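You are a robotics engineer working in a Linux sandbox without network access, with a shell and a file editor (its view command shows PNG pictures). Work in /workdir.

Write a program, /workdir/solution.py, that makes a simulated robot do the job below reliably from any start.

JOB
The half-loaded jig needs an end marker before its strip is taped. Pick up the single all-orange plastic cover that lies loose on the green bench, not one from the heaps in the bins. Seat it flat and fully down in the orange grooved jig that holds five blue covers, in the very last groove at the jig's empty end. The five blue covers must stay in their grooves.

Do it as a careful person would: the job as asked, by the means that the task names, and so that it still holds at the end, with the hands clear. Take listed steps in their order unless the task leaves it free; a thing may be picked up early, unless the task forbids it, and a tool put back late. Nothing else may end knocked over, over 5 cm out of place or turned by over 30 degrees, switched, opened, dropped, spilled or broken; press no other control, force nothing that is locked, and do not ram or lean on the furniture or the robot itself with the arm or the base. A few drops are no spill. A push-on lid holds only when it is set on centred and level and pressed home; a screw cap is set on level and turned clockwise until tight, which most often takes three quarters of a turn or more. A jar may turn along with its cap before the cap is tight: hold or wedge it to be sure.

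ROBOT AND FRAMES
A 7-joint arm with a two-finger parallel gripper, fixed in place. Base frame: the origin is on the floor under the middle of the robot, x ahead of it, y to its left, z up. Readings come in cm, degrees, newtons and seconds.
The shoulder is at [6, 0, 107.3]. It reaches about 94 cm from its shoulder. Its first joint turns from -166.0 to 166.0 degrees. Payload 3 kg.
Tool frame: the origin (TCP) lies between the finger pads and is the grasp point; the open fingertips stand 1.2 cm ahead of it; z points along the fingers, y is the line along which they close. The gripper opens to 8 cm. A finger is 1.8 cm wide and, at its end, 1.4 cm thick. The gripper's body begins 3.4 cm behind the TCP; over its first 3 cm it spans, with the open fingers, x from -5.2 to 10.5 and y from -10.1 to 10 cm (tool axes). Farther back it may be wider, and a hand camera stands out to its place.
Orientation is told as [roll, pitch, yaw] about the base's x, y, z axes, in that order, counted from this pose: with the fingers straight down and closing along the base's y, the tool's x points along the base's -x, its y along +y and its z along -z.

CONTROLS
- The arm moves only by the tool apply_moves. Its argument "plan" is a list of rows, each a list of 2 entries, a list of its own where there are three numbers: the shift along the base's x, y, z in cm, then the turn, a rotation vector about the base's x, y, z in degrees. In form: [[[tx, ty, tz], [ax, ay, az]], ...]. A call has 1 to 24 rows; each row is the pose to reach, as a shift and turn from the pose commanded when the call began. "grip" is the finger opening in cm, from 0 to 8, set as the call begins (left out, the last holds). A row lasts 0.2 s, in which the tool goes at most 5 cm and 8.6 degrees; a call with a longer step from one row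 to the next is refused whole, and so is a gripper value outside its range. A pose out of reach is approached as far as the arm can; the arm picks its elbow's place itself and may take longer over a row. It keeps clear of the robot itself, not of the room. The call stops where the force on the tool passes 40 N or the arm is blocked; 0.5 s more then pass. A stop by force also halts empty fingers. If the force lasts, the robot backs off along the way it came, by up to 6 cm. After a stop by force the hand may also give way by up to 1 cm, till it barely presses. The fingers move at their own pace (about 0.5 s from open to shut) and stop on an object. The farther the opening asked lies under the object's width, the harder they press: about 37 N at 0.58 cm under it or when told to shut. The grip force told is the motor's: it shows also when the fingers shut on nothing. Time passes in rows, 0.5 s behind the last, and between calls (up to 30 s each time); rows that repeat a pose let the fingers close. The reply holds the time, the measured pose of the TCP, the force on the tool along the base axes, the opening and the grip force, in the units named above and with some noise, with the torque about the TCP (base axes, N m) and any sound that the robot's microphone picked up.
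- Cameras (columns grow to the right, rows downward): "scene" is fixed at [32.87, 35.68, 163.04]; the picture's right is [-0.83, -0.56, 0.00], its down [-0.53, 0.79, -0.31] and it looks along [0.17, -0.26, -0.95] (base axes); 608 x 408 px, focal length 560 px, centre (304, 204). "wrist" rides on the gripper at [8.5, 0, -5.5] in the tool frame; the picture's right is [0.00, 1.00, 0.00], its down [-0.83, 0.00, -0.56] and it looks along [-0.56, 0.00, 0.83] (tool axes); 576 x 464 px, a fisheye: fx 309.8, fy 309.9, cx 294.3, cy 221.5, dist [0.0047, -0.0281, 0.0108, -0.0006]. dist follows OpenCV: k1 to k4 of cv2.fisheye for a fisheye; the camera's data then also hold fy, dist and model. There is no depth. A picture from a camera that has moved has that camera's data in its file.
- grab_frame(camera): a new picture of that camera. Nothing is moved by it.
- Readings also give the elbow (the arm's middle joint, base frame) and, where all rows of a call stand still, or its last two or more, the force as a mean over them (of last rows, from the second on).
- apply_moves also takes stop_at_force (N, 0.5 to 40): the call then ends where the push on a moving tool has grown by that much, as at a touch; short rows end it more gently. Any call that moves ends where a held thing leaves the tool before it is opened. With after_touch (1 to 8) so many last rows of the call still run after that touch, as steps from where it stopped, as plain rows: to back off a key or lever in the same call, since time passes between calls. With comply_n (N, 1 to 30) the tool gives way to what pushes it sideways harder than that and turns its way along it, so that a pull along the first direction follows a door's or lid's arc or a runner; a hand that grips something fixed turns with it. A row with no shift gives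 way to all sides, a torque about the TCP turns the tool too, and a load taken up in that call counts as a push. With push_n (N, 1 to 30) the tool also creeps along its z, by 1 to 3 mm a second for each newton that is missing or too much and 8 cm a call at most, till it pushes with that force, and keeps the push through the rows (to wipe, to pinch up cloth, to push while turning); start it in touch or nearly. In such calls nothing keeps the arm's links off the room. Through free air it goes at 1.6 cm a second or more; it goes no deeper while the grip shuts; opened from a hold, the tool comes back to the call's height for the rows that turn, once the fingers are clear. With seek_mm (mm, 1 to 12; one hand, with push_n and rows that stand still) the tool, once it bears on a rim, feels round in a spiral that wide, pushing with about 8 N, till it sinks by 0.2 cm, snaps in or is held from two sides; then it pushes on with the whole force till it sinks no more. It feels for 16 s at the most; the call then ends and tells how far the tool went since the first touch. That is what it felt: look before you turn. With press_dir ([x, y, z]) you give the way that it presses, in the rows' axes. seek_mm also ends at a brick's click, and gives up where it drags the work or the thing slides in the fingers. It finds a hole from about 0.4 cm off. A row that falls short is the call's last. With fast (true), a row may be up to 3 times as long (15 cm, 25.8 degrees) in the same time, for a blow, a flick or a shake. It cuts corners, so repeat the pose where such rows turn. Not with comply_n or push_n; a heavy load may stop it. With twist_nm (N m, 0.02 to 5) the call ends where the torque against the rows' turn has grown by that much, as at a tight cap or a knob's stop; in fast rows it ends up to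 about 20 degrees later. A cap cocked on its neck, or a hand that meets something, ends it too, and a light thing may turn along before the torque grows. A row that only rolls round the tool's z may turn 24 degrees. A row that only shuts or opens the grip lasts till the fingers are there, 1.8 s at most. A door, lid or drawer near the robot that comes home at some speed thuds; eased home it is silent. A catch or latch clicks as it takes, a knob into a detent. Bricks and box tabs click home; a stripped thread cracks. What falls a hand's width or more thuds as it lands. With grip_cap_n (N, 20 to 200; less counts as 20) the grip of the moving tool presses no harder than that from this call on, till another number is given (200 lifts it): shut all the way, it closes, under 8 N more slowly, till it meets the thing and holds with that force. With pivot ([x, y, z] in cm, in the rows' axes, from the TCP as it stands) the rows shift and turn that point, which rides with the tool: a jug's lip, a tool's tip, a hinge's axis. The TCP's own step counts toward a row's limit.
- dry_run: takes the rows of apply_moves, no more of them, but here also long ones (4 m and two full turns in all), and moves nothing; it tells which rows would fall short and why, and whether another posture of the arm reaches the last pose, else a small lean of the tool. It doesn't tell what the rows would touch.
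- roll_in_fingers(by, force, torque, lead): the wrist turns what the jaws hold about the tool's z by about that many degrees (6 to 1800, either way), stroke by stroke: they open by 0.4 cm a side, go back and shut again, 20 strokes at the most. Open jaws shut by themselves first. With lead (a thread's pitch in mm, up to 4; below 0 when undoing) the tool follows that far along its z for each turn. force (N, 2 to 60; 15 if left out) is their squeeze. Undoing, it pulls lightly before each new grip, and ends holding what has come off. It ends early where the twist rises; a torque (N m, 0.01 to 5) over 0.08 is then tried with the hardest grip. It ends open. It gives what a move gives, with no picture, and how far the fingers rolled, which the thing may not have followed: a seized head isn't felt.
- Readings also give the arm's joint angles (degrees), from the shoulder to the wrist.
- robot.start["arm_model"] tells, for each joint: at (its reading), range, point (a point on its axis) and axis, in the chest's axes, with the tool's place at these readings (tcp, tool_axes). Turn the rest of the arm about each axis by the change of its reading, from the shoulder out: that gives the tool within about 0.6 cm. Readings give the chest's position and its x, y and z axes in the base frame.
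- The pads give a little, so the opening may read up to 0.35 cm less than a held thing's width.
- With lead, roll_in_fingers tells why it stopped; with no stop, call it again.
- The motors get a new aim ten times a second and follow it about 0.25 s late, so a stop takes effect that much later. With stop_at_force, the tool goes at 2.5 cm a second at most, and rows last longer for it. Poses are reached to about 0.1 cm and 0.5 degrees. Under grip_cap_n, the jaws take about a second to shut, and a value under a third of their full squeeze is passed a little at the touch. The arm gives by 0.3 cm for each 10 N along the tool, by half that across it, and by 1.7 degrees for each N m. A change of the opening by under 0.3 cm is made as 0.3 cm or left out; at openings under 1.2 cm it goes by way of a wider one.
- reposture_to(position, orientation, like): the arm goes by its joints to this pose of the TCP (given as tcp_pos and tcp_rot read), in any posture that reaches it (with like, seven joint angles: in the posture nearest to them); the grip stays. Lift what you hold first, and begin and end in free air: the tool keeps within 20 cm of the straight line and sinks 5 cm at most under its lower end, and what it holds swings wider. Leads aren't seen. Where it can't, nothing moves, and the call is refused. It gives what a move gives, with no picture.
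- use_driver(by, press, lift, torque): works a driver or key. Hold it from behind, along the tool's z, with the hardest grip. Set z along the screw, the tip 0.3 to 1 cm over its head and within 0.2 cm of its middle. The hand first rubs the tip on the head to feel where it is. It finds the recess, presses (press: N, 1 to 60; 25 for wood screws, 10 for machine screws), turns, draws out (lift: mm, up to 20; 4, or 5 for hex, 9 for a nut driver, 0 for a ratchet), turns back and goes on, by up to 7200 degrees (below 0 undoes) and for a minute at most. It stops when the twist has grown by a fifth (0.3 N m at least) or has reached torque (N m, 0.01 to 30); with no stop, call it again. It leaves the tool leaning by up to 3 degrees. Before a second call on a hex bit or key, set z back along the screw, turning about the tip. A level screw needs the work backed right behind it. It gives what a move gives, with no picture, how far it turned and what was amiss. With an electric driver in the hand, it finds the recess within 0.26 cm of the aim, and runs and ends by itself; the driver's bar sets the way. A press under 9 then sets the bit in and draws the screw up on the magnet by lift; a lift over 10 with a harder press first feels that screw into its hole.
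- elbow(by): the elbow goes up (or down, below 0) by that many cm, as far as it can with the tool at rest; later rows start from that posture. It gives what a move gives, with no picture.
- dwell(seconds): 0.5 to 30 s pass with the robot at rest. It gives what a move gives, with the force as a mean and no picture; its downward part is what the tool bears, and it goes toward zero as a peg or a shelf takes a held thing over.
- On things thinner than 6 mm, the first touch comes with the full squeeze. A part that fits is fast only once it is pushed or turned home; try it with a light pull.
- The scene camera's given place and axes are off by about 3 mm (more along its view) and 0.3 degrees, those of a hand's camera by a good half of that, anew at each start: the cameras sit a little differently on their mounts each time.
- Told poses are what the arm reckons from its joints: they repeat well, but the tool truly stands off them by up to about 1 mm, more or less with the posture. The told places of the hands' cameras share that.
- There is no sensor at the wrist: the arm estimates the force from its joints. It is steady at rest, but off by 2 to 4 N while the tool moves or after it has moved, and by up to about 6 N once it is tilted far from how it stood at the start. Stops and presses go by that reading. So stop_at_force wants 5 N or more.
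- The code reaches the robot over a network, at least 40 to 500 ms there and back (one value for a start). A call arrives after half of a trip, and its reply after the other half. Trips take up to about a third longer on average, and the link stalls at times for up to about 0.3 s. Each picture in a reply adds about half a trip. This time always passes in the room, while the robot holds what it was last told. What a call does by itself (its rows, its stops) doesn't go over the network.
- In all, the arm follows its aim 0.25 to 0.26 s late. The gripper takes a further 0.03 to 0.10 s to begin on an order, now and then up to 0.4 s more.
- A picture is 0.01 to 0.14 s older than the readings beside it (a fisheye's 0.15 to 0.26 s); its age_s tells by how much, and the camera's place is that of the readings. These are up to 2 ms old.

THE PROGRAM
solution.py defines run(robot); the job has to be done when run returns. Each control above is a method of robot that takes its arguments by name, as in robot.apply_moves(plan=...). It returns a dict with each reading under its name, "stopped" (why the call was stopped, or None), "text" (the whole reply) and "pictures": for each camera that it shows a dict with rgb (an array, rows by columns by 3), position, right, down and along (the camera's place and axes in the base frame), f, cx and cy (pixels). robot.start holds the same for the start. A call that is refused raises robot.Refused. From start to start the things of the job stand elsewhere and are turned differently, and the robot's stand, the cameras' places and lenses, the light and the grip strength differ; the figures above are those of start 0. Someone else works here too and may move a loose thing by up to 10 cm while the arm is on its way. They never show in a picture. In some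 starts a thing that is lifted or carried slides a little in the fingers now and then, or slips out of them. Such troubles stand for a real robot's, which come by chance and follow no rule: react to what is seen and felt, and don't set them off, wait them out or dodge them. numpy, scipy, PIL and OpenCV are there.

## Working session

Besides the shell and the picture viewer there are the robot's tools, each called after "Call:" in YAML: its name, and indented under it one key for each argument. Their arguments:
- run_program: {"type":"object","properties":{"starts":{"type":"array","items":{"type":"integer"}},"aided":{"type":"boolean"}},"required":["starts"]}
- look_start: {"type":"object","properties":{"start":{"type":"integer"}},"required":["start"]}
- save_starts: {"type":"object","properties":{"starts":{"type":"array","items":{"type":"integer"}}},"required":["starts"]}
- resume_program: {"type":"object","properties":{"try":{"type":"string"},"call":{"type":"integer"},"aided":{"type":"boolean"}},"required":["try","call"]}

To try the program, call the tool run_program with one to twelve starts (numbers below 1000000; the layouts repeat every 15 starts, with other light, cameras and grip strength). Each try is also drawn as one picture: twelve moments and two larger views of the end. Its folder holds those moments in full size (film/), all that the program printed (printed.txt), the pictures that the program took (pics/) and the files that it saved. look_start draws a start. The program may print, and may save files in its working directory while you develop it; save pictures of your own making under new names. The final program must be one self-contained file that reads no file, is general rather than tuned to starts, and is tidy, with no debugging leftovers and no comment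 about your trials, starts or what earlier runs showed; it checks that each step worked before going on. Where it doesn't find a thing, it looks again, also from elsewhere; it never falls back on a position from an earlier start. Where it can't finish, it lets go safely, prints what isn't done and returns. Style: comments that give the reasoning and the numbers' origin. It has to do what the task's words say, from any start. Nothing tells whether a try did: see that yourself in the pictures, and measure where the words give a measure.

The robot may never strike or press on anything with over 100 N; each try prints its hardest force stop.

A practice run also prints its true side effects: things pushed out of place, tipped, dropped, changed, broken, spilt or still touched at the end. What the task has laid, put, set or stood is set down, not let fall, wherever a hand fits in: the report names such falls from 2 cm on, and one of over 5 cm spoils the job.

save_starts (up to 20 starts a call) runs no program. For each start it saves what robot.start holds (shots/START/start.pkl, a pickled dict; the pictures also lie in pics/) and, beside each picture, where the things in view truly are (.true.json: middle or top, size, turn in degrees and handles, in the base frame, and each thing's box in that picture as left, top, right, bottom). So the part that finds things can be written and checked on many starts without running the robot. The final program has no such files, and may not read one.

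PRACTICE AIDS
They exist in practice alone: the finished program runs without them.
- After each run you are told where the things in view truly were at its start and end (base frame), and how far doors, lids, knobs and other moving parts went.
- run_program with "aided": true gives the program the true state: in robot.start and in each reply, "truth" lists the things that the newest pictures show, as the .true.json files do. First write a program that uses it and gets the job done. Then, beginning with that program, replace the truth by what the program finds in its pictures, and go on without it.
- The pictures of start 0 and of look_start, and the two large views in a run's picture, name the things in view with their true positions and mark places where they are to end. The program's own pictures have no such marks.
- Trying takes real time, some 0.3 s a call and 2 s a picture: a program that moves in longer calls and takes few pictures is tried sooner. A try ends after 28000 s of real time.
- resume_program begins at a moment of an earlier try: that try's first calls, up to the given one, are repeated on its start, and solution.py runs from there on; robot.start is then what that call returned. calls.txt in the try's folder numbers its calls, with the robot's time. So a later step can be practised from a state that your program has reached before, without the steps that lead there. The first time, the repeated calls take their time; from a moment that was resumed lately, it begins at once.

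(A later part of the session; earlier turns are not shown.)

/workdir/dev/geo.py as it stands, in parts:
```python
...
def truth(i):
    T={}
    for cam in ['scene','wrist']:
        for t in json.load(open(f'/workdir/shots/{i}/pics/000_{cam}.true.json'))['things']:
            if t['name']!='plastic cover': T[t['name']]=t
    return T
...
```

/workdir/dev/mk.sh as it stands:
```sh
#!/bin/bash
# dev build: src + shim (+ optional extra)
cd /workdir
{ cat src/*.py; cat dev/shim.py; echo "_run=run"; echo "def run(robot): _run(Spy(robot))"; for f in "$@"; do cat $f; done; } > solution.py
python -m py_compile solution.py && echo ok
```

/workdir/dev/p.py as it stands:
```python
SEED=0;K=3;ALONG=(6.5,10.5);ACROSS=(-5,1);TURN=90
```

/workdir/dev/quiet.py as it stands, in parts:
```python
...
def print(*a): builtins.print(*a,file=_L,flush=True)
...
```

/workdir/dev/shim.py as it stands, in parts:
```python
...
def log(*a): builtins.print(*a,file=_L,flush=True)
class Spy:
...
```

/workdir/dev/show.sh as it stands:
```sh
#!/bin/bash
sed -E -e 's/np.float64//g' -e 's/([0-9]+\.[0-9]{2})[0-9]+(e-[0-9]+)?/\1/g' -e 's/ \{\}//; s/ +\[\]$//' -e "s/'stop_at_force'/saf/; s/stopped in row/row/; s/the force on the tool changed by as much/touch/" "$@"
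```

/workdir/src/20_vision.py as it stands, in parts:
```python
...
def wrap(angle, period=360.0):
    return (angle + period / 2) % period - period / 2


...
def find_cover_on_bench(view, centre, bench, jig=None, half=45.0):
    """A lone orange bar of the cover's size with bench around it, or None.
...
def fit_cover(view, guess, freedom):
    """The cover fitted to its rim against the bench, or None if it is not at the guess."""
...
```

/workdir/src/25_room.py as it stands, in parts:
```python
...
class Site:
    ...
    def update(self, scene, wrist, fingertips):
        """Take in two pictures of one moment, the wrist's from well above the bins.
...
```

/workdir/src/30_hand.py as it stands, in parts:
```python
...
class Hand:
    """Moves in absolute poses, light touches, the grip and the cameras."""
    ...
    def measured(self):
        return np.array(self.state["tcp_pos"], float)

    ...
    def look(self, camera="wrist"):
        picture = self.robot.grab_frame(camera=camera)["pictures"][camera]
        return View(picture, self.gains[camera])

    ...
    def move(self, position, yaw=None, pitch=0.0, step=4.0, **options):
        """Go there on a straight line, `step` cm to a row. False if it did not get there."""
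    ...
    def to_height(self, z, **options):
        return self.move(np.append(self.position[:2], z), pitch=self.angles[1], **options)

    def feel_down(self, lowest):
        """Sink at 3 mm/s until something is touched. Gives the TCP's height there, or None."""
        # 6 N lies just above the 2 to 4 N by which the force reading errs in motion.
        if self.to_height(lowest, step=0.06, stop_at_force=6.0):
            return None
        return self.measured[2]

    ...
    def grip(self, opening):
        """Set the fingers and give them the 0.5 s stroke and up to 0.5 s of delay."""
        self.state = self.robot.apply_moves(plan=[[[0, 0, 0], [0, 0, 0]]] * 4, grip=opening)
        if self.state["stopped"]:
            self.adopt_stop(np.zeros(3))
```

Call:
run_program:
  starts: [5,0,28]
  aided: true

```text
start 5: the program ran to its end; ended at 1179 s after 686 calls; force stops 0; side effects: none; picture: runs/022_start5/film.png
truly, at the start (base frame, cm): filmless cover middle [40.0, 65.6, 76.2], turned 5.0 degrees; tenth groove of jig 2 top [19.1, 68.1, 77.3], turned 55.0 degrees; batch ticket pad middle [-12.0, 66.0, 76.4], turned -3.0 degrees; batch ticket pad middle [-11.0, 78.0, 76.4], turned 4.0 degrees
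truly, at the end (base frame, cm): filmless cover middle [23.3, 74.1, 76.2], turned 148.0 degrees; tenth groove of jig 2 top [19.1, 68.1, 77.3], turned 56.0 degrees; plastic cover middle [26.3, 81.5, 82.6], turned 137.0 degrees; plastic cover middle [28.1, 82.4, 84.2], turned 8.0 degrees; plastic cover middle [27.4, 82.9, 83.2], turned -67.0 degrees; plastic cover middle [26.8, 83.5, 83.7], turned -95.0 degrees; plastic cover middle [25.7, 83.8, 82.4], turned 148.0 degrees; plastic cover middle [18.9, 84.0, 82.4], turned 31.0 degrees; plastic cover middle [28.3, 84.2, 83.1], turned -68.0 degrees; plastic cover middle [30.2, 83.3, 82.9], turned -129.0 degrees; plastic cover middle [29.3, 83.8, 82.5], turned -159.0 degrees; plastic cover middle [24.8, 85.8, 82.7], turned -61.0 degrees; plastic cover middle [18.4, 85.3, 81.9], turned 124.0 degrees; plastic cover middle [25.3, 64.1, 77.6], turned 56.0 degrees; grooved jig number 2 middle [24.5, 64.3, 76.8], turned 56.0 degrees; plastic cover middle [21.4, 87.4, 81.9], turned -19.0 degrees
Not done: the orange cover is not seated in the last groove

start 0: the program ran to its end; ended at 563 s after 389 calls; force stops 0; side effects: reject cover was dropped, not set down; picture: runs/022_start0/film.png
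truly, at the start (base frame, cm): filmless cover middle [64.4, 15.5, 76.2], turned 19.0 degrees; tenth groove of jig 2 top [47.5, 34.7, 77.3], turned 10.0 degrees; plastic cover middle [50.0, 21.6, 77.6], turned 10.0 degrees; plastic cover middle [49.8, 23.1, 77.6], turned 10.0 degrees; plastic cover middle [49.5, 24.5, 77.6], turned 10.0 degrees; plastic cover middle [49.0, 25.9, 77.6], turned 10.0 degrees; plastic cover middle [49.1, 27.5, 77.6], turned 10.0 degrees; grooved jig number 2 middle [48.7, 28.1, 76.8], turned 10.0 degrees; plastic cover middle [61.7, 38.1, 82.2], turned 142.0 degrees; plastic cover middle [64.0, 38.4, 84.2], turned -37.0 degrees; plastic cover middle [62.1, 39.0, 82.6], turned 92.0 degrees; plastic cover middle [64.5, 37.1, 81.9], turned -141.0 degrees; plastic cover middle [63.9, 39.3, 83.2], turned -111.0 degrees; plastic cover middle [66.1, 37.6, 82.9], turned -173.0 degrees; plastic cover middle [63.8, 40.0, 83.7], turned -140.0 degrees; plastic cover middle [65.8, 38.6, 82.5], turned 156.0 degrees
truly, at the end (base frame, cm): tenth groove of jig 2 top [47.5, 34.7, 77.3], turned 11.0 degrees; plastic cover middle [58.6, 46.0, 82.4], turned -14.0 degrees; plastic cover middle [58.3, 43.0, 81.9], turned 139.0 degrees; plastic cover middle [59.2, 47.3, 81.9], turned 79.0 degrees; plastic cover middle [62.8, 46.7, 81.9], turned -64.0 degrees; plastic cover middle [63.8, 49.1, 82.4], turned 46.0 degrees; plastic cover middle [64.1, 43.2, 82.7], turned -106.0 degrees; plastic cover middle [62.1, 39.0, 82.6], turned 92.0 degrees; plastic cover middle [63.8, 50.2, 81.9], turned 160.0 degrees; plastic cover middle [63.3, 41.1, 82.4], turned 103.0 degrees; plastic cover middle [61.8, 38.1, 82.2], turned 142.0 degrees; plastic cover middle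 [63.9, 40.0, 83.7], turned -140.0 degrees; plastic cover middle [63.9, 39.3, 83.2], turned -111.0 degrees; plastic cover middle [64.0, 38.4, 84.2], turned -37.0 degrees; plastic cover middle [65.9, 45.3, 82.7], turned -72.0 degrees; plastic cover middle [65.4, 39.5, 83.1], turned -113.0 degrees
Not done: the orange cover is not seated in the last groove

start 28: the program ran to its end; ended at 351 s after 244 calls; force stops 0; side effects: none; picture: runs/022_start28/film.png
truly, at the start (base frame, cm): filmless cover middle [28.9, 63.0, 76.2], turned 105.0 degrees; tenth groove of jig 2 top [9.1, 68.1, 77.3], turned 55.0 degrees; batch ticket pad middle [-22.0, 66.0, 76.4], turned -3.0 degrees; plastic cover middle [15.3, 64.1, 77.6], turned 55.0 degrees; plastic cover middle [16.3, 63.0, 77.6], turned 55.0 degrees; grooved jig number 2 middle [14.6, 64.3, 76.8], turned 55.0 degrees; plastic cover middle [17.7, 62.3, 77.6], turned 55.0 degrees; plastic cover middle [18.9, 61.5, 77.6], turned 55.0 degrees; plastic cover middle [20.1, 60.7, 77.6], turned 55.0 degrees
truly, at the end (base frame, cm): filmless cover middle [16.6, 76.0, 76.2], turned 116.0 degrees; tenth groove of jig 2 top [9.1, 68.1, 77.3], turned 55.0 degrees; plastic cover middle [16.7, 80.6, 82.2], turned -173.0 degrees; plastic cover middle [18.1, 82.4, 84.2], turned 8.0 degrees; plastic cover middle [16.3, 81.5, 82.6], turned 137.0 degrees; plastic cover middle [17.4, 82.9, 83.2], turned -66.0 degrees; plastic cover middle [16.8, 83.4, 83.7], turned -95.0 degrees; plastic cover middle [19.3, 81.9, 81.9], turned -96.0 degrees; plastic cover middle [20.2, 83.3, 82.9], turned -128.0 degrees; plastic cover middle [18.3, 84.2, 83.1], turned -68.0 degrees; plastic cover middle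 [15.7, 83.8, 82.4], turned 148.0 degrees; plastic cover middle [19.3, 83.8, 82.5], turned -159.0 degrees; plastic cover middle [10.8, 81.6, 81.9], turned -176.0 degrees; plastic cover middle [14.8, 85.8, 82.7], turned -61.0 degrees; plastic cover middle [17.3, 85.9, 81.9], turned 41.0 degrees; plastic cover middle [8.9, 84.0, 82.4], turned 31.0 degrees
Not done: the orange cover is not seated in the last groove
```

```bash
cd /workdir; cat > dev/sum.py <<'P'
import sys,re
for d in sys.argv[1:]:
  print('==',d);last='';out=[];n=''
  for l in open(d+'/log.txt'):
    l=l.rstrip().replace('np.float64','').replace('np.float32','')
    l=re.sub(r'-?\d\.\d+e-\d+','0',l);l=re.sub(r'(\d+\.\d)\d+',lambda m:'%.1f'%float(m.group(0)) if 'PRESS' not in l else '%.2f'%float(m.group(0)),l);l=re.sub(r'Pose|[xyz]=|yaw=|slope=|[(),]|array','',l);l=re.sub(r' +',' ',l)
    if ' look ' in l: last=re.sub(r' z\[.*\]','',l.split('wrist')[-1].split('scene')[-1]);n=l.split(']')[0].strip()+']';continue
    if l.startswith(' ['):
        if 'left the tool' in l or 'passe' in l or 'blocked' in l: out.append(re.sub(r'\] \[.*\}','',l)[:110])
        continue
    if l.startswith((' cover',' jig',' held',' inspect')): continue
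    if l.startswith('ATTEMPT'): out.append('\n'+n+l.replace('ATTEMPT','').replace('on_jig False','').replace('on_jig True','ON').replace('down False','').replace('blocked False','').replace(' True','').rstrip()+' |'+last)
    elif l.startswith('INJECT'): out.append('\n'+l)
    else: out.append(re.sub(r'DRAG .*\[','DRAG [',l)[:60])
  L=' ;'.join(out).split('\n');k=0
  for i,x in enumerate(L):
    key=lambda s:s.split('|')[-1][:38]
    if i>1 and key(x)==key(L[i-1])==key(L[i-2]): k+=1;continue
    if k: print('   ...',k,'more');k=0
    print(x[:210])
  if k: print('   ...',k,'more')
  print(open(d+'/printed.txt').read().strip()[-90:])
P
python dev/sum.py runs/022_*
```

```text
== runs/022_start0

[7] 64.4 15.6 76.3 -161.0 0.0  room 7.4 109.0 | T [64.4 15.5 76.2] y19 t0 rel13.3-21.8 ; [23] t=29 [58.9 25.5 86.8 stopped in row 4: the held thing left the tool; the commande [] ;
INJECT 1 [ 9.7 -4.9] -49.5 ;
[30] 59.0 26.0 76.5 97.8 0.0  room 0.1 187.8 | T [59.0 26.0 76.2] y98 t180 rel9.8-10.6 ;BLOCKED ;
[41] 59.0 25.9 76.5 98.0 0.0  room 0.3 188.0  blocked | T [59.0 26.0 76.2] y98 t180 rel9.8-10.6 ; DRAG [ 0. -3.] ;
[52] 59.1 23.3 76.5 97.7 0.0  room 1.8 187.7 | T [59.1 23.2 76.2] y98 t180 rel9.4-13.3 ; [69] t=107 [52.7 32.8 81.5 stopped in row 2: the held thing left the tool; the commande ['heard: thud'] ;
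INJECT 2 [ 7.9 -2.3] -86.5 ;
[75] 54.3 30.8 76.4 98.3 0.0  room 1.0 8.3 | T [54.3 30.8 76.2] y-82 t180 rel6.0-5.0 ;
[90] 54.3 30.8 76.4 98.7 0.0  room -1.5 98.7 down | T [54.3 30.8 76.2] y-82 t180 rel6.0-5.0 ; DRAG [ 5. -5.] ;
[102] 58.7 26.5 76.4 98.4 0.0  room 2.0 98.4 down | T [58.6 26.5 76.2] y-82 t180 rel9.5-10.0 ;MOVED ;
[117] 58.6 26.5 76.4 98.8 0.0  room 2.0 98.8 down | T [58.6 26.5 76.2] y-82 t180 rel9.5-10.0 ;MOVED ;
   ... 9 more
[273] 59.3 26.9 76.4 97.8 0.0  room -0.6 187.8 | T [59.3 26.8 76.2] y-82 t0 rel10.2-9.8 ; DRAG [-3. -1.] ;
[284] 57.1 26.1 76.4 97.6 0.0  room 1.4 187.6 | T [57.1 26.1 76.2] y-82 t0 rel8.0-10.1 ; [300] t=442 [51.6 36.2 86.7 stopped in row 21: the held thing left the tool; the command ['heard: thud'] ;
INJECT 3 [ 7.4 -4.3] -56.3 ;
[307] 51.1 46.6 76.4 91.0 0.0  room -2.2 181.0 | T [51.1 46.6 76.2] y91 t0 rel5.811.0 ; DRAG None ; LIFT False -2.2 91.0 ;MOVED ;
[312] 51.0 46.7 76.4 90.5 0.0  room -2.2 180.5 | T [51.1 46.6 76.2] y91 t0 rel5.811.0 ; DRAG None ; LIFT False -2.2 90.5 ;MOVED ;
   ... 15 more
Not done: the orange cover is not seated in the last groove
== runs/022_start28

[7] 28.7 62.6 76.3 107.0 0.0  room 4.8 197.0 | T [28.9 63.0 76.2] y105 t0 rel7.2-19.1 ;MOVED ;
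[16] 35.2 63.0 76.3 115.7 0.0  room 8.9 205.7 | T [35.3 63.5 76.2] y114 t0 rel11.3-24.1 ; [31] t=47 [28.1 66.0 81.5 stopped in row 8: the held thing left the tool; the commande [] ;
INJECT 1 [ 7.0 -1.6] -62.0 ;
[37] 29.9 65.1 76.4 76.7 0.0  room 4.6 166.7 | T [30.1 65.7 76.2] y74 t0 rel10.1-18.6 ; [53] t=81 [14.8 70.6 86.7 stopped in row 9: the held thing left the tool; the commande ['heard: thud'] ;
INJECT 2 [10.2 -3.4] -71.5 ;
[70] 12.0 65.2 77.8 120.0 0.0 ON room -1.6 210.0 | T [12.3 65.1 78.0] y-57 t3 rel-0.7-4.3 ; LIFT True 0.3 120.0 ; ASIDE [ 2.0 59.2] 1.2 ; [80] t=121 [11.2 71.3 86.7 stopped in row 7: the held thing left the too
INJECT 3 [ 6.9 -4.1] -75.8 ;
[87] 16.5 76.1 76.4 115.0 0.0  room -2.2 205.0 | T [16.6 76.0 76.2] y116 t0 rel10.8-1.6 ; DRAG None ; LIFT False -2.2 115.0 ;MOVED ;
[92] 16.6 75.9 76.4 116.3 0.0  room -2.2 206.3 | T [16.6 76.0 76.2] y116 t0 rel10.8-1.6 ; LIFT False -2.2 116.3 ; DRAG None ;MOVED ;
   ... 30 more
Not done: the orange cover is not seated in the last groove
== runs/022_start5

[7] 40.3 65.5 76.3 -175.4 0.0  room 2.2 94.6 | T [40.0 65.6 76.2] y5 t0 rel9.9-18.6 ;MOVED ;
[16] 41.6 71.9 76.3 -162.1 0.0  room -1.2 107.9 | T [41.5 72.0 76.2] y18 t0 rel16.0-16.1 ; DRAG [-2. -3.] ;
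[27] 40.1 69.6 76.3 -162.5 0.0  room 1.5 107.5 | T [39.9 69.7 76.2] y18 t0 rel13.2-16.1 ; [42] t=67 [40.0 69.6 86.6 stopped in row 3: the held thing left the tool; the commande [] ;
INJECT 1 [ 7.9 -3.3] 74.8 ;
[53] 38.1 68.2 76.4 -157.6 0.0  room 2.3 112.4 | T [37.8 68.3 76.2] y-157 t180 rel10.9-15.2 ;
[69] 38.1 68.2 76.4 -157.5 0.0  room 0.4 202.5 down | T [37.8 68.3 76.2] y-157 t180 rel10.9-15.2 ;
[102] 38.5 68.3 76.4 -157.6 0.0  room 2.6 112.4 | T [38.2 68.4 76.2] y-157 t180 rel11.2-15.5 ;
[117] 38.5 68.3 76.4 -157.4 0.0  room 0.6 202.6 down | T [38.2 68.4 76.2] y-157 t180 rel11.2-15.5 ;
[150] 38.5 68.0 76.4 -156.9 0.0  room 2.3 113.1 | Told [38.2 68.4 76.2] y-157 t180 rel11.2-15.5 ;
[165] 38.5 68.1 76.4 -157.1 0.0  room 0.8 202.9 down | Told [38.2 68.4 76.2] y-157 t180 rel11.2-15.5 ;
[198] 39.3 68.2 76.4 -155.3 0.0  room 2.8 114.7 | T [38.9 68.4 76.2] y-155 t180 rel11.6-16.0 ;
[213] 39.2 68.2 76.4 -155.3 0.0  room 1.3 204.7 down | T [38.9 68.4 76.2] y-155 t180 rel11.6-16.0 ;
[246] 39.0 68.1 76.4 -155.5 0.0  room 2.6 114.5 | Told [38.9 68.4 76.2] y-155 t180 rel11.6-16.0 ;
[261] 39.0 68.1 76.4 -155.6 0.0  room 1.0 204.4 down | Told [38.9 68.4 76.2] y-155 t180 rel11.6-16.0 ;
   ... 4 more
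[390] 38.3 68.6 76.4 -156.0 0.0  room 2.6 114.0 | T [38.0 68.7 76.2] y-156 t0 rel11.3-15.1 ; [403] t=599 [38.2 68.6 81.5 stopped in row 6: the held thing left the tool; the commande [] ;
[407] 36.2 68.2 76.4 -153.3 0.0  room 1.0 116.7 | T [35.8 68.3 76.2] y27 t180 rel9.7-13.6 ; [420] t=623 [35.9 68.1 81.5 stopped in row 6: the held thing left the tool; the commande [] ;
[424] 37.9 68.9 76.4 -150.3 0.0  room 2.5 119.7 | T [37.7 69.0 76.2] y-150 t0 rel11.4-14.7 ;
INJECT 2 [6.8 0.4] -49.2 ;
[449] 18.4 69.6 77.3 159.8 -11.8  room -2.8 69.8 | T [17.9 69.7 77.5] y153 t156 rel0.61.9 ; LIFT True -2.2 159.8 ; DRAG [-8. 2.] ;
[466] 19.0 69.3 77.3 157.4 -12.0  room -2.9 67.4 | T [17.7 69.7 77.4] y154 t157 rel0.52.1 ; LIFT True -2.2 157.4 ; DRAG None ;MOVED ;
[475] 19.1 69.3 77.3 157.4 -12.0  room -2.8 67.4 | T [17.7 69.7 77.4] y154 t157 rel0.52.1 ; DRAG None ; LIFT True -2.2 157.4 ;MOVED ;
   ... 2 more
[518] 17.3 69.7 77.3 157.8 -11.5  room -3.5 67.8 | T [17.5 69.7 77.4] y153 t158 rel0.42.2 ; DRAG [-7. 2.] ;
[535] 18.4 69.4 77.3 157.6 -11.8  room -3.2 67.6 | T [17.5 69.7 77.4] y153 t158 rel0.42.2 ; LIFT True -2.2 157.6 ; DRAG [-8. 2.] ;
[552] 17.1 69.8 77.3 153.2 -11.4  room -3.9 63.2 | T [17.4 69.6 77.4] y153 t158 rel0.32.3 ; LIFT True -2.2 153.2 ; DRAG [-7. 2.] ;
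[569] 18.7 69.2 77.3 157.7 -11.9  room -3.1 67.7 | T [17.4 69.6 77.4] y153 t158 rel0.32.3 ; DRAG [-9. 2.] ;
[587] 17.0 69.6 77.3 153.4 -11.4  room -4.1 63.4 | T [17.2 69.5 77.3] y151 t159 rel0.12.4 ; LIFT True -2.2 153.4 ; DRAG [-7. 2.] ;
[604] 18.3 69.1 77.3 157.9 -11.8  room -3.5 67.9 | T [17.2 69.5 77.3] y151 t159 rel0.12.4 ; LIFT True -2.2 157.9 ; DRAG [-6. -6.] ;
[622] 17.3 67.7 77.3 150.7 -11.7  room -3.8 60.7 | T [16.1 68.4 77.3] y151 t160 rel-1.42.7 ; DRAG [-3. -5.] ;
[639] 17.3 67.7 77.3 150.6 -11.7  room -3.8 60.6 | T [16.0 68.4 77.3] y151 t160 rel-1.52.7 ; LIFT True -0.1 150.6 ; ASIDE [ 9.3 65.7] 1.2 ;
INJECT 3 [ 6.9 -3.6] -23.9 ;
[656] 23.6 74.0 76.4 147.2 0.0  room -2.2 57.2 | T [23.3 74.1 76.2] y148 t0 rel7.3-0.1 ; DRAG None ; LIFT False -2.2 147.2 ;BLOCKED ;
[667] 23.6 74.0 76.4 147.0 0.0  room -2.2 57.0  blocked | T [23.3 74.1 76.2] y148 t0 rel7.3-0.1 ; LIFT False -2.2 147.0 ; DRAG None ;BLOCKED ;
   ... 1 more
Not done: the orange cover is not seated in the last groove
```

```bash
cd /workdir; for d in runs/01[24568]_* runs/02*; do [ -f $d/log.txt ] || continue; n=$(grep -c "w 6.0.*'grip': 0" $d/log.txt); s=$(grep -c "left the tool" $d/log.txt); echo -n "$(basename $d | sed s/_start/:/) $s/$n  "; done; echo; grep -h -B1 "left the tool" runs/*/log.txt | bash dev/show.sh | cut -c1-135 | sed 's/: the held.*//; s/F \[[^]]*\]//'
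```

```text
012:0 0/1  012:12 0/1  012:17 0/1  012:18 0/1  012:19 0/0  012:20 0/1  012:21 0/1  012:22 0/0  012:23 0/1  012:24 0/1  012:5 1/1  012:6 0/1  014:0 0/6  014:13 1/3  014:2 0/2  014:3 0/3  014:8 0/2  014:9 0/2  015:19 0/1  015:21 0/1  015:22 0/1  015:5 0/0  016:21 0/5  016:26 0/4  016:27 0/4  016:5 2/7  018:0 0/1  020:0 0/1  021:0 2/3  022:0 3/2  022:28 3/2  022:5 3/3  
  [184] look wrist T [47.7, 33.3, 77.6] y10 t3 z[77.3, 77.9] rel(-0.1,-1.5)
  [185] t=219 [47.74, 33.28, 81.18] [0.1, -0.1, 10.1]  w 0.0 29.2 row 4
--
  [36] t=55 [40.04, 63.61, 77.22] [0.2, -0.1, 3.9]  w 1.08 28.1 {'grip': 0}
  [37] t=56 [40.08, 63.56, 80.84] [0.2, -0.1, 3.9]  w 0.0 20.3 row 4
--
RES yaw 100.49
  [112] t=140 [55.34, 24.27, 81.25] [0.0, -0.1, 104.3]  w 0.0 25.6 row 9
--
   room -1.11
  [14] t=25 [18.48, 68.01, 81.23] [-0.2, -0.1, 145.6]  w 1.05 0.0 row 16
--
RES pick from [76.0, 76.5] t 0 [-12.5  -7. ] 50 z 77.23 w 6.02 6.02 -> [80.1, 81.0] 4
  [18] t=26 [10.78, 67.23, 79.48] [0.1, 0.1, 146.7]  w 0.38 35.8 row 10
--
  [43] t=62 [35.33, 66.43, 81.49] [0.1, 0.3, 171.5]  w 6.05 28.1
  [44] t=63 [35.35, 66.37, 86.68] [-0.1, -0.1, 171.4]  w 1.03 0.1 row 3
--
   held Pose(x=(18.57), y=(68.87), z=(80.80), yaw=(234.35), slope=(0.10)) [-0.06 -0.02 ] -0.25
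  [305] t=544 [19.44, 68.16, 81.53] [0.1, -0.1, 144.9]  w 1.51 0.0 row 3
--
  [105] t=226 [66.5, 9.05, 81.55] [0.1, -0.3, 108.7]  w 6.04 36.9
  [106] t=228 [62.95, 15.29, 81.5] [-0.1, 0.0, 106.8]  w 0.0 27.2 row 6
--
  [124] t=252 [64.37, 13.73, 81.59] [0.2, 0.3, 111.5]  w 6.04 36.7
  [125] t=254 [61.31, 18.98, 81.62] [0.4, 0.0, 108.0]  w 0.0 26.4 row 5
--
  [22] t=28 [64.37, 15.56, 86.79] [0.4, -0.4, 109.5]  w 6.04 37.3
  [23] t=29 [58.9, 25.52, 86.77] [0.2, -0.2, 83.4]  w 0.0 27.6 row 4
--
  [68] t=106 [54.4, 30.89, 81.47] [0.1, 0.2, 13.9]  w 5.97 36.9
  [69] t=107 [52.7, 32.8, 81.52] [0.2, 0.2, 13.8]  w 0.97 0.1 row 2
--
  [299] t=438 [57.03, 26.09, 86.72] [0.0, 0.0, -172.1]  w 6.04 37.0
  [300] t=442 [51.57, 36.22, 86.73] [-0.1, -0.2, 43.8]  w 0.62 0.0 row 21
--
  [30] t=45 [35.14, 63.33, 81.5] [0.0, 0.2, -156.4]  w 6.04 41.9
  [31] t=47 [28.14, 66.02, 81.48] [-0.1, 0.0, 149.9]  w 1.05 0.1 row 8
--
  [52] t=78 [30.04, 65.53, 86.7] [0.1, 0.0, 163.2]  w 6.04 41.1
  [53] t=81 [14.8, 70.64, 86.7] [0.1, -0.1, 102.2]  w 0.0 28.6 row 9
--
  [79] t=119 [11.97, 65.15, 86.73] [-0.3, 0.0, 120.2]  w 1.18 41.8
  [80] t=121 [11.2, 71.3, 86.72] [-0.3, 0.1, 71.0]  w 0.0 32.2 row 7
--
  [41] t=66 [40.05, 69.67, 81.52] [-0.1, 0.1, 108.2]  w 6.05 28.2
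  [42] t=67 [40.02, 69.6, 86.64] [-0.1, 0.3, 108.2]  w 0.0 19.7 row 3
--
  [402] t=597 [38.19, 68.6, 77.22] [-0.1, 0.3, 114.4]  w 6.05 28.0 {'grip': 0.0}
  [403] t=599 [38.21, 68.57, 81.51] [-0.1, 0.2, 114.5]  w 1.81 0.0 row 6
--
  [419] t=622 [35.98, 68.17, 77.21] [0.0, 0.0, 116.4]  w 5.94 28.0 {'grip': 0.0}
  [420] t=623 [35.9, 68.13, 81.52] [0.0, 0.2, 116.5]  w 0.0 21.7 row 6
```

```bash
cd /workdir; grep -H "   held" runs/01[56]*/log.txt runs/01[89]*/log.txt runs/02*/log.txt | sed -E 's/runs.//; s/.log.txt//; s/Pose\(.*slope=[^)]*\)\)//' | bash dev/show.sh | cut -c1-80; grep -H "RES pick" runs/014*/log.txt | bash dev/show.sh | sed -E 's/runs.//; s/.log.txt:RES pick from//' | grep -v "w 0.0" | cut -c1-120; cat dev/geo.py | head -40
```

```text
015_start19:   held  [0.07 0.11] 0.27
015_start21:   held  [ 0.02 -0.04 ] 4.10
015_start22:   held  [-0.18 -0.00] -2.77
016_start21:   held  [0.21 0.13] 0.33
016_start21:   held  [ 0.02 -0.00] -0.25
016_start21:   held  [ 0.04 -0.00 ] 1.12
016_start26:   held  [0.08 0.00] 0.48
016_start27:   held  [0.07 0.07] -0.53
016_start5:   held  [-0.13   0.23] 2.87
016_start5:   held  [-0.02 -0.16] -0.57
016_start5:   held  [-0.04 -0.12] -0.24
016_start5:   held  [-0.02 -0.06] -0.49
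016_start5:   held  [-0.06 -0.02 ] -0.25
018_start0:   held  [0.05 0.00] -0.03
020_start0:   held  [ 0.04 -0.10] 0.18
021_start0:   held  [ 0.06 -0.00] -0.13
014_start0 [76.0, 76.5] t 0 [-15.3 -13.1] 8 z 77.29 w 6.04 6.04 -> [79.9, 80.6] 2
014_start0 [77.3, 77.8] t 0 [5.3 0.3] 0 z 78.83 w 6.04 6.04 -> [79.7, 80.2] 0
014_start0 [77.6, 78.1] t 0 [ 2.8 -2.5] -2 z None w 6.04 6.04 -> [79.9, 80.5] 0
014_start0 [77.6, 78.1] t 0 [ 1.2 -3.3] -26 z None w 6.04 6.04 -> [80.0, 80.5] 0
014_start0 [77.6, 78.1] t 0 [ 2.4 -2.5] -18 z None w 6.04 6.04 -> [80.0, 80.5] 0
014_start0 [77.6, 78.1] t 0 [ 1.5 -2.4] 22 z 79.05 w 6.04 6.04 -> [79.7, 80.3] 1
014_start13 [76.0, 76.5] t 0 [-12.5  -7. ] 50 z 77.23 w 6.02 6.02 -> [80.1, 81.0] 4
014_start13 [77.6, 78.1] t 0 [4.4 0.6] -88 z 79.0 w 6.05 6.05 -> [79.7, 80.3] 0
014_start13 [77.6, 78.1] t 0 [ 2.3 -3.2] -18 z None w 6.05 6.05 -> [80.0, 80.5] 0
014_start2 [76.0, 76.5] t 0 [-14.9 -13.8] 46 z 77.24 w 6.04 6.04 -> [80.0, 80.7] 1
014_start2 [77.3, 77.8] t 0 [5.2 0. ] 0 z None w 6.04 6.04 -> [79.7, 80.2] 0
014_start3 [76.0, 76.5] t 0 [-10.3  -9.2] -36 z 77.22 w 6.05 6.05 -> [80.1, 80.8] 2
014_start3 [77.3, 77.8] t 0 [ 5.3 -0.1] 0 z None w 6.05 6.05 -> [79.7, 80.2] 0
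014_start3 [77.3, 78.3] t 11 [ 2.6 -0.3] -12 z None w 6.05 6.05 -> [79.8, 80.7] 7
014_start8 [76.0, 76.5] t 0 [-13.8  -2.1] -26 z 77.23 w 6.09 6.09 -> [80.0, 80.7] 2
014_start8 [77.3, 77.8] t 0 [5.2 0. ] 0 z None w 6.09 6.09 -> [79.7, 80.2] 0
014_start9 [76.0, 76.5] t 0 [-13.5 -13.2] 44 z 77.23 w 6.04 6.04 -> [79.9, 80.5] 0
014_start9 [77.3, 77.8] t 0 [ 5.2 -0. ] 0 z None w 6.04 6.04 -> [79.7, 80.2] 0
import pickle,json,numpy as np,cv2,glob,os
from PIL import Image
def project(c,P):
    d=np.asarray(P,float)-np.array(c['position'])
    x=d@np.array(c['right']);y=d@np.array(c['down']);z=d@np.array(c['along'])
    if c.get('model')=='fisheye':
        r=np.hypot(x,y)+1e-12;t=np.arctan2(r,z);k=c['dist']
        td=t*(1+k[0]*t**2+k[1]*t**4+k[2]*t**6+k[3]*t**8)
        return np.stack([c['cx']+c['f']*td*x/r,c['cy']+c['fy']*td*y/r],-1)
    return np.stack([c['cx']+c['f']*x/z,c['cy']+c['f']*y/z],-1)
def rect(c,ctr,yaw,z,w,h,s):
    u=(np.arange(int(w*s))+.5)/s-w/2;v=h/2-(np.arange(int(h*s))+.5)/s
    U,V=np.meshgrid(u,v);a=np.radians(yaw)
    P=np.stack([ctr[0]+U*np.cos(a)-V*np.sin(a),ctr[1]+U*np.sin(a)+V*np.cos(a),U*0+z],-1)
    m=project(c,P).astype(np.float32)
    return cv2.remap(c['rgb'],m[...,0],m[...,1],cv2.INTER_CUBIC)
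def start(i): return pickle.load(open(f'/workdir/shots/{i}/start.pkl','rb'))
def truth(i):
    T={}
    for cam in ['scene','wrist']:
        for t in json.load(open(f'/workdir/shots/{i}/pics/000_{cam}.true.json'))['things']:
            if t['name']!='plastic cover': T[t['name']]=t
    return T
def load(png):
    c=json.load(open(png[:-4]+'.json'));c['rgb']=np.array(Image.open(png).convert('RGB'))
    for k in ['position','right','down','along']: c[k]=np.array(c[k])
    return c
def grid(ims,n,path):
    ims=list(ims)
    while len(ims)%n: ims.append(ims[0]*0)
    Image.fromarray(np.vstack([np.hstack(ims[j:j+n]) for j in range(0,len(ims),n)])).save(path)
```

```bash
cd /workdir; cat > dev/e7.py <<'E'
def run(robot):
    R=Spy(robot);H=Hand(R)
    H.to_height(100)
    H.move([60,5,95],170,grip=6.0);log('J',H.state['joint angles'])
    for p in (-35,-25,-15,30,45,55,65):
        H.move([60,5,86],170,p);H.to_height(77,stop_at_force=6,step=.2);log('RES',p,H.measured,H.state['stopped'],H.state['joint angles']);H.look('scene');H.to_height(86)
E
bash dev/mk.sh dev/e7.py
```

```text
ok
```

Call:
run_program:
  starts: [0]
  aided: true

```text
start 0: the program ran to its end; ended at 71 s after 35 calls; force stops 0; side effects: none; picture: runs/023_start0/film.png
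truly, at the start (base frame, cm): filmless cover middle [64.4, 15.5, 76.2], turned 19.0 degrees; tenth groove of jig 2 top [47.5, 34.7, 77.3], turned 10.0 degrees; plastic cover middle [50.0, 21.6, 77.6], turned 10.0 degrees; plastic cover middle [49.8, 23.1, 77.6], turned 10.0 degrees; plastic cover middle [49.5, 24.5, 77.6], turned 10.0 degrees; plastic cover middle [49.0, 25.9, 77.6], turned 10.0 degrees; plastic cover middle [49.1, 27.5, 77.6], turned 10.0 degrees; grooved jig number 2 middle [48.7, 28.1, 76.8], turned 10.0 degrees; plastic cover middle [61.7, 38.1, 82.2], turned 142.0 degrees; plastic cover middle [64.0, 38.4, 84.2], turned -37.0 degrees; plastic cover middle [62.1, 39.0, 82.6], turned 92.0 degrees; plastic cover middle [64.5, 37.1, 81.9], turned -141.0 degrees; plastic cover middle [63.9, 39.3, 83.2], turned -111.0 degrees; plastic cover middle [66.1, 37.6, 82.9], turned -173.0 degrees; plastic cover middle [63.8, 40.0, 83.7], turned -140.0 degrees; plastic cover middle [65.8, 38.6, 82.5], turned 156.0 degrees
truly, at the end (base frame, cm): filmless cover middle [64.4, 15.5, 76.2], turned 19.0 degrees; tenth groove of jig 2 top [47.5, 34.7, 77.3], turned 10.0 degrees; plastic cover middle [50.0, 21.6, 77.6], turned 10.0 degrees; plastic cover middle [49.8, 23.1, 77.6], turned 10.0 degrees; plastic cover middle [80.7, -2.0, 77.6], turned -58.0 degrees; plastic cover middle [49.5, 24.5, 77.6], turned 10.0 degrees; plastic cover middle [82.0, -1.2, 77.6], turned -58.0 degrees; plastic cover middle [49.0, 25.9, 77.6], turned 10.0 degrees; plastic cover middle [83.3, -0.6, 77.6], turned -58.0 degrees; plastic cover middle [84.5, 0.2, 77.6], turned -58.0 degrees; plastic cover middle [49.1, 27.5, 77.6], turned 10.0 degrees; plastic cover middle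 [77.7, -12.2, 76.2], turned -59.0 degrees; plastic cover middle [79.0, -11.4, 76.2], turned -60.0 degrees; plastic cover middle [85.7, 1.2, 77.6], turned -58.0 degrees; plastic cover middle [80.2, -10.6, 76.2], turned -60.0 degrees; grooved jig number 2 middle [48.7, 28.1, 76.8], turned 10.0 degrees
```

```bash
cd /workdir; grep -E "^RES|^J" runs/023_start0/log.txt | cut -c1-60,130-260
```

```text
J [16.8, 8.4, -11.6, 127.4, 2.2, 44.4, -166.3]
RES -35 [59.99  5.07 77.53] stopped in row 22: the force on  on the row's line, as far along as the tool got [11.0, 44.6, -9.2, 96.8, 13.9, 74.0, -175.8]
RES -25 [60.03  4.99 77.5 ] stopped in row 22: the force on  on the row's line, as far along as the tool got [11.7, 39.2, -8.7, 106.2, 13.1, 60.6, -175.2]
RES -15 [60.06  5.03 77.43] stopped in row 22: the force on  on the row's line, as far along as the tool got [12.6, 34.6, -8.1, 115.7, 12.3, 45.0, -174.3]
RES 30 [59.94  5.04 77.51] stopped in row 22: the force on ton the row's line, as far along as the tool got [31.2, 37.1, -23.8, 140.1, -4.6, -22.6, -149.8]
RES 45 [60.11  5.06 85.54] None [53.1, 35.1, -44.1, 147.2, -
RES 55 [60.12  5.12 85.56] None [50.8, 33.9, -41.0, 147.2, 1
RES 65 [60.14  5.14 85.7 ] None [51.8, 34.1, -43.2, 147.3, -
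```

View /workdir/runs/023_start0/film.png

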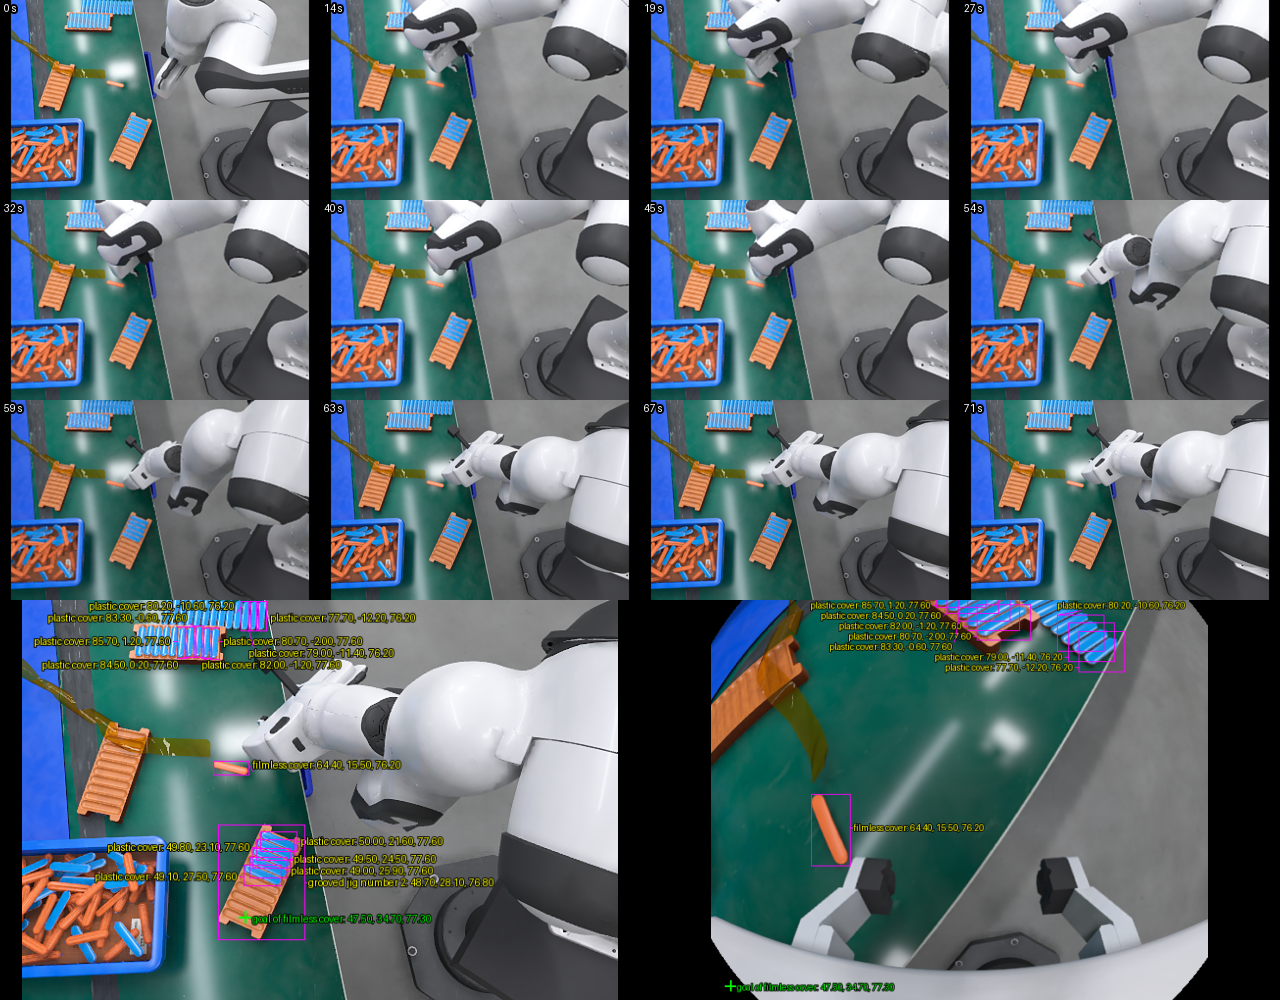

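```bash
cd /workdir; cat > dev/e8.py <<'E'
def run(robot):
    R=Spy(robot);H=Hand(R);last={}
    def cov():
        H.look()
        if not R.fresh:
            p=H.position.copy();H.move([*p[:2],90],H.yaw);H.look()
        if not R.fresh: log('RES stale')
        return R.truth['filmless']
    H.to_height(100)
    c=R.truth['filmless'];H.move([*c['centre'][:2],101],100);cov()
    H.move([*R.truth['filmless']['centre'][:2],88]);H.to_height(82);cov()
    def ends(p):
        for _ in range(4):
            H.move([*H.position[:2],83]);c=cov();xy=c['centre'][:2];y=100+wrap(c['yaw']+90-100,180)
            H.move([*xy,83],y,p,grip=7.6);H.to_height(78.4,stop_at_force=8);z=H.feel_down(77);H.grip(0);w=H.opening
            H.to_height(78.5,step=.5)
            if abs(H.opening-6.1)<.4: return c,z,w
            log('RES grip failed',p,z,w,H.opening);H.grip(7.6)
        raise SystemExit
    home=np.array([64.,7.])
    for p1,p2,lift in VAR:
        c,z,w=ends(p1)
        H.to_height(80.5,step=1);H.move([*home,80.5],100,p1,step=1.5);ok=H.move([*home,81.5],100,p2);w2=H.opening;H.look();t=R.truth['filmless']
        ok2=H.to_height(76.5,stop_at_force=6,step=.15);z2=H.measured[2]
        if lift: H.to_height(z2+lift)
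        H.look();t=R.truth['filmless'];H.grip(7.6);H.to_height(82);H.move([*home,83]);d=cov()
        log('RES',p1,p2,lift,'z',z,z2,ok,'w',w,w2,'tilt',c['tilt'],'held',t['tilt'],t['foot_top_z'],'->',d['tilt'],np.round(np.array(d['centre'][:2])-home,1),round(wrap(d['yaw']-10,180)))
E
echo "VAR=[(0,0,0),(-30,60,0),(-30,60,0),(-30,45,0),(-30,45,0),(-35,50,0),(-35,50,0),(-20,60,0),(-20,60,0),(35,-45,0),(35,-45,0),(45,-45,0),(45,-45,0)]" > dev/p.py; bash dev/mk.sh dev/p.py dev/e8.py
```

```text
ok
```

Call:
run_program:
  starts: [0]
  aided: true

```text
start 0: the program ran to its end; ended at 399 s after 241 calls; force stops 0; side effects: none; picture: runs/024_start0/film.png
truly, at the start (base frame, cm): filmless cover middle [64.4, 15.5, 76.2], turned 19.0 degrees; tenth groove of jig 2 top [47.5, 34.7, 77.3], turned 10.0 degrees; plastic cover middle [50.0, 21.6, 77.6], turned 10.0 degrees; plastic cover middle [49.8, 23.1, 77.6], turned 10.0 degrees; plastic cover middle [49.5, 24.5, 77.6], turned 10.0 degrees; plastic cover middle [49.0, 25.9, 77.6], turned 10.0 degrees; plastic cover middle [49.1, 27.5, 77.6], turned 10.0 degrees; grooved jig number 2 middle [48.7, 28.1, 76.8], turned 10.0 degrees; plastic cover middle [61.7, 38.1, 82.2], turned 142.0 degrees; plastic cover middle [64.0, 38.4, 84.2], turned -37.0 degrees; plastic cover middle [62.1, 39.0, 82.6], turned 92.0 degrees; plastic cover middle [64.5, 37.1, 81.9], turned -141.0 degrees; plastic cover middle [63.9, 39.3, 83.2], turned -111.0 degrees; plastic cover middle [66.1, 37.6, 82.9], turned -173.0 degrees; plastic cover middle [63.8, 40.0, 83.7], turned -140.0 degrees; plastic cover middle [65.8, 38.6, 82.5], turned 156.0 degrees
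truly, at the end (base frame, cm): filmless cover middle [63.9, 8.7, 76.2], turned 8.0 degrees; tenth groove of jig 2 top [47.5, 34.7, 77.3], turned 10.0 degrees; plastic cover middle [80.7, -2.0, 77.6], turned -58.0 degrees; plastic cover middle [82.0, -1.2, 77.6], turned -58.0 degrees; plastic cover middle [50.0, 21.6, 77.6], turned 10.0 degrees; plastic cover middle [83.3, -0.6, 77.6], turned -58.0 degrees; plastic cover middle [49.8, 23.1, 77.6], turned 10.0 degrees; plastic cover middle [84.5, 0.2, 77.6], turned -58.0 degrees; plastic cover middle [85.7, 1.2, 77.6], turned -58.0 degrees; plastic cover middle [49.5, 24.5, 77.6], turned 10.0 degrees; grooved jig number 3 middle [86.4, 1.4, 76.8], turned -58.0 degrees; plastic cover middle [87.0, 1.8, 77.6], turned -58.0 degrees; plastic cover middle [49.0, 25.9, 77.6], turned 10.0 degrees; plastic cover middle [88.3, 2.6, 77.6], turned -58.0 degrees; plastic cover middle [49.1, 27.5, 77.6], turned 10.0 degrees; grooved jig number 1 middle [79.9, 26.8, 76.8], turned 21.0 degrees
```

```bash
cd /workdir; grep -E "^RES|left the" runs/024_start0/log.txt | cut -c1-160
```

```text
RES 0 0 0 z None 77.22 True w 6.01 6.01 tilt 0 held 5 [76.1, 77.1] -> 0 [-0.1  0. ] 0
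  [35] t=55 [63.98, 6.98, 80.93] [-0.1, 18.5, 99.7] F [-1.5, 0.2, 0.4] w 0.0 25.9 {} stopped in row 7: the held thing left the tool; the commande []
RES stale
RES -30 60 0 z 77.54 77.96 False w 6.04 0.0 tilt 0 held 180 [76.0, 76.5] -> 180 [0.2 1.2] -41
RES stale
RES -30 60 0 z 77.52 78.26 True w 6.04 6.04 tilt 180 held 90 [77.4, 78.8] -> 0 [ 0.1 -0.3] -6
RES -30 45 0 z 77.53 77.51 True w 6.04 6.04 tilt 0 held 75 [76.4, 77.8] -> 0 [ 0.3 -1.7] 1
RES -30 45 0 z 77.51 77.51 True w 6.04 6.04 tilt 0 held 75 [76.4, 77.9] -> 0 [ 0.3 -1.7] 0
RES -35 50 0 z 77.56 77.5 True w 6.04 6.04 tilt 0 held 85 [76.6, 78.0] -> 0 [ 0.3 -1.8] 1
RES -35 50 0 z 77.55 77.5 True w 6.04 6.04 tilt 0 held 86 [76.7, 78.1] -> 0 [ 0.4 -1.8] 0
RES -20 60 0 z 77.47 78.25 True w 6.04 6.04 tilt 0 held 80 [77.4, 78.8] -> 0 [ 0.2 -1.7] -2
RES -20 60 0 z 77.46 78.22 True w 6.04 6.04 tilt 0 held 80 [77.3, 78.7] -> 0 [ 0.3 -1.8] 1
RES 35 -45 0 z 77.53 79.13 True w 6.04 6.04 tilt 0 held 79 [78.2, 79.6] -> 0 [-0.3  2. ] -1
RES 35 -45 0 z 77.54 79.19 True w 6.04 6.04 tilt 0 held 79 [78.2, 79.6] -> 0 [-0.4  1.8] 1
RES 45 -45 0 z 77.5 79.26 True w 6.04 6.04 tilt 0 held 90 [78.6, 79.9] -> 0 [-0.3  1.7] -2
  [232] t=385 [63.64, 8.68, 80.46] [-0.4, 45.2, 97.9] F [-0.6, 0.0, -0.4] w 0.0 28.7 {} stopped in row 3: the held thing left the tool; the commande []
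RES 45 -45 0 z 77.5 79.25 True w 6.04 0.0 tilt 0 held 0 [76.0, 76.5] -> 0 [-0.1  1.7] -2
```

```bash
cd /workdir; python - <<'E'
s=open('dev/e8.py').read()
s=s.replace("""    for p1,p2,lift in VAR:
        c,z,w=ends(p1)""","""    down=False;todo=list(VAR)
    for _ in range(2*len(VAR)+3):
        if not todo: break
        p1,p2,lift=todo.pop(0) if down else (-35,68,0)
        c,z,w=ends(p1)""").replace("H.move([*home,83]);d=cov()","H.move([*home,83]);d=cov();down=d['tilt']>90 or not R.fresh")
s=s.replace("H.to_height(80.5,step=1);H.move([*home,80.5],100,p1,step=1.5);ok=H.move([*home,81.5],100,p2);","H.move([*home,78.5],100,p1,step=1.5);ok=H.move([*home,78.5 if p2<56 else 80.5],100,p2);")
s=s.replace("""        if not R.fresh: log('RES stale')
        return R.truth['filmless']""","""        c=dict(R.truth['filmless'])
        if not R.fresh:
            log('RES stale');v=H.look();p=find_cover_on_bench(v,H.position[:2],76,None,16);p=fit_cover(v,p,(1,1,.05,8,1e-3)) or p
            c.update(centre=[p.x,p.y,76.2],yaw=p.yaw,tilt=-180)
        return c""")
open('dev/e8.py','w').write(s)
E
echo "VAR=[(-35,50,0),(-30,50,0),(-30,45,0),(-25,45,0),(-20,45,0),(45,-35,0),(45,-30,0),(40,-30,0),(-30,50,0),(-30,55,0)]" > dev/p.py; bash dev/mk.sh dev/p.py dev/e8.py
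```

```text
ok
```

Call:
run_program:
  starts: [0]
  aided: true

```text
start 0: the program ran to its end; ended at 138 s after 74 calls; force stops 0; side effects: reject cover on the floor; reject cover was dropped, not set down; picture: runs/025_start0/film.png
truly, at the start (base frame, cm): filmless cover middle [64.4, 15.5, 76.2], turned 19.0 degrees; tenth groove of jig 2 top [47.5, 34.7, 77.3], turned 10.0 degrees; plastic cover middle [50.0, 21.6, 77.6], turned 10.0 degrees; plastic cover middle [49.8, 23.1, 77.6], turned 10.0 degrees; plastic cover middle [49.5, 24.5, 77.6], turned 10.0 degrees; plastic cover middle [49.0, 25.9, 77.6], turned 10.0 degrees; plastic cover middle [49.1, 27.5, 77.6], turned 10.0 degrees; grooved jig number 2 middle [48.7, 28.1, 76.8], turned 10.0 degrees; plastic cover middle [61.7, 38.1, 82.2], turned 142.0 degrees; plastic cover middle [64.0, 38.4, 84.2], turned -37.0 degrees; plastic cover middle [62.1, 39.0, 82.6], turned 92.0 degrees; plastic cover middle [64.5, 37.1, 81.9], turned -141.0 degrees; plastic cover middle [63.9, 39.3, 83.2], turned -111.0 degrees; plastic cover middle [66.1, 37.6, 82.9], turned -173.0 degrees; plastic cover middle [63.8, 40.0, 83.7], turned -140.0 degrees; plastic cover middle [65.8, 38.6, 82.5], turned 156.0 degrees
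truly, at the end (base frame, cm): filmless cover middle [64.1, -10.3, 0.2], turned -111.0 degrees; tenth groove of jig 2 top [47.5, 34.7, 77.3], turned 10.0 degrees; plastic cover middle [80.2, -10.6, 76.2], turned -60.0 degrees; plastic cover middle [81.5, -9.9, 76.2], turned -60.0 degrees; plastic cover middle [80.7, -2.0, 77.6], turned -58.0 degrees; plastic cover middle [82.8, -9.1, 76.2], turned -59.0 degrees; plastic cover middle [82.0, -1.2, 77.6], turned -58.0 degrees; plastic cover middle [84.1, -8.4, 76.2], turned -60.0 degrees; plastic cover middle [85.4, -7.6, 76.2], turned -59.0 degrees; plastic cover middle [83.3, -0.6, 77.6], turned -58.0 degrees; plastic cover middle [86.7, -7.0, 76.2], turned -59.0 degrees; plastic cover middle [84.5, 0.2, 77.6], turned -58.0 degrees; plastic cover middle [87.9, -6.1, 76.2], turned -60.0 degrees; plastic cover middle [85.7, 1.2, 77.6], turned -58.0 degrees; grooved jig number 3 middle [86.4, 1.4, 76.8], turned -58.0 degrees; plastic cover middle [89.2, -5.4, 76.2], turned -60.0 degrees
```

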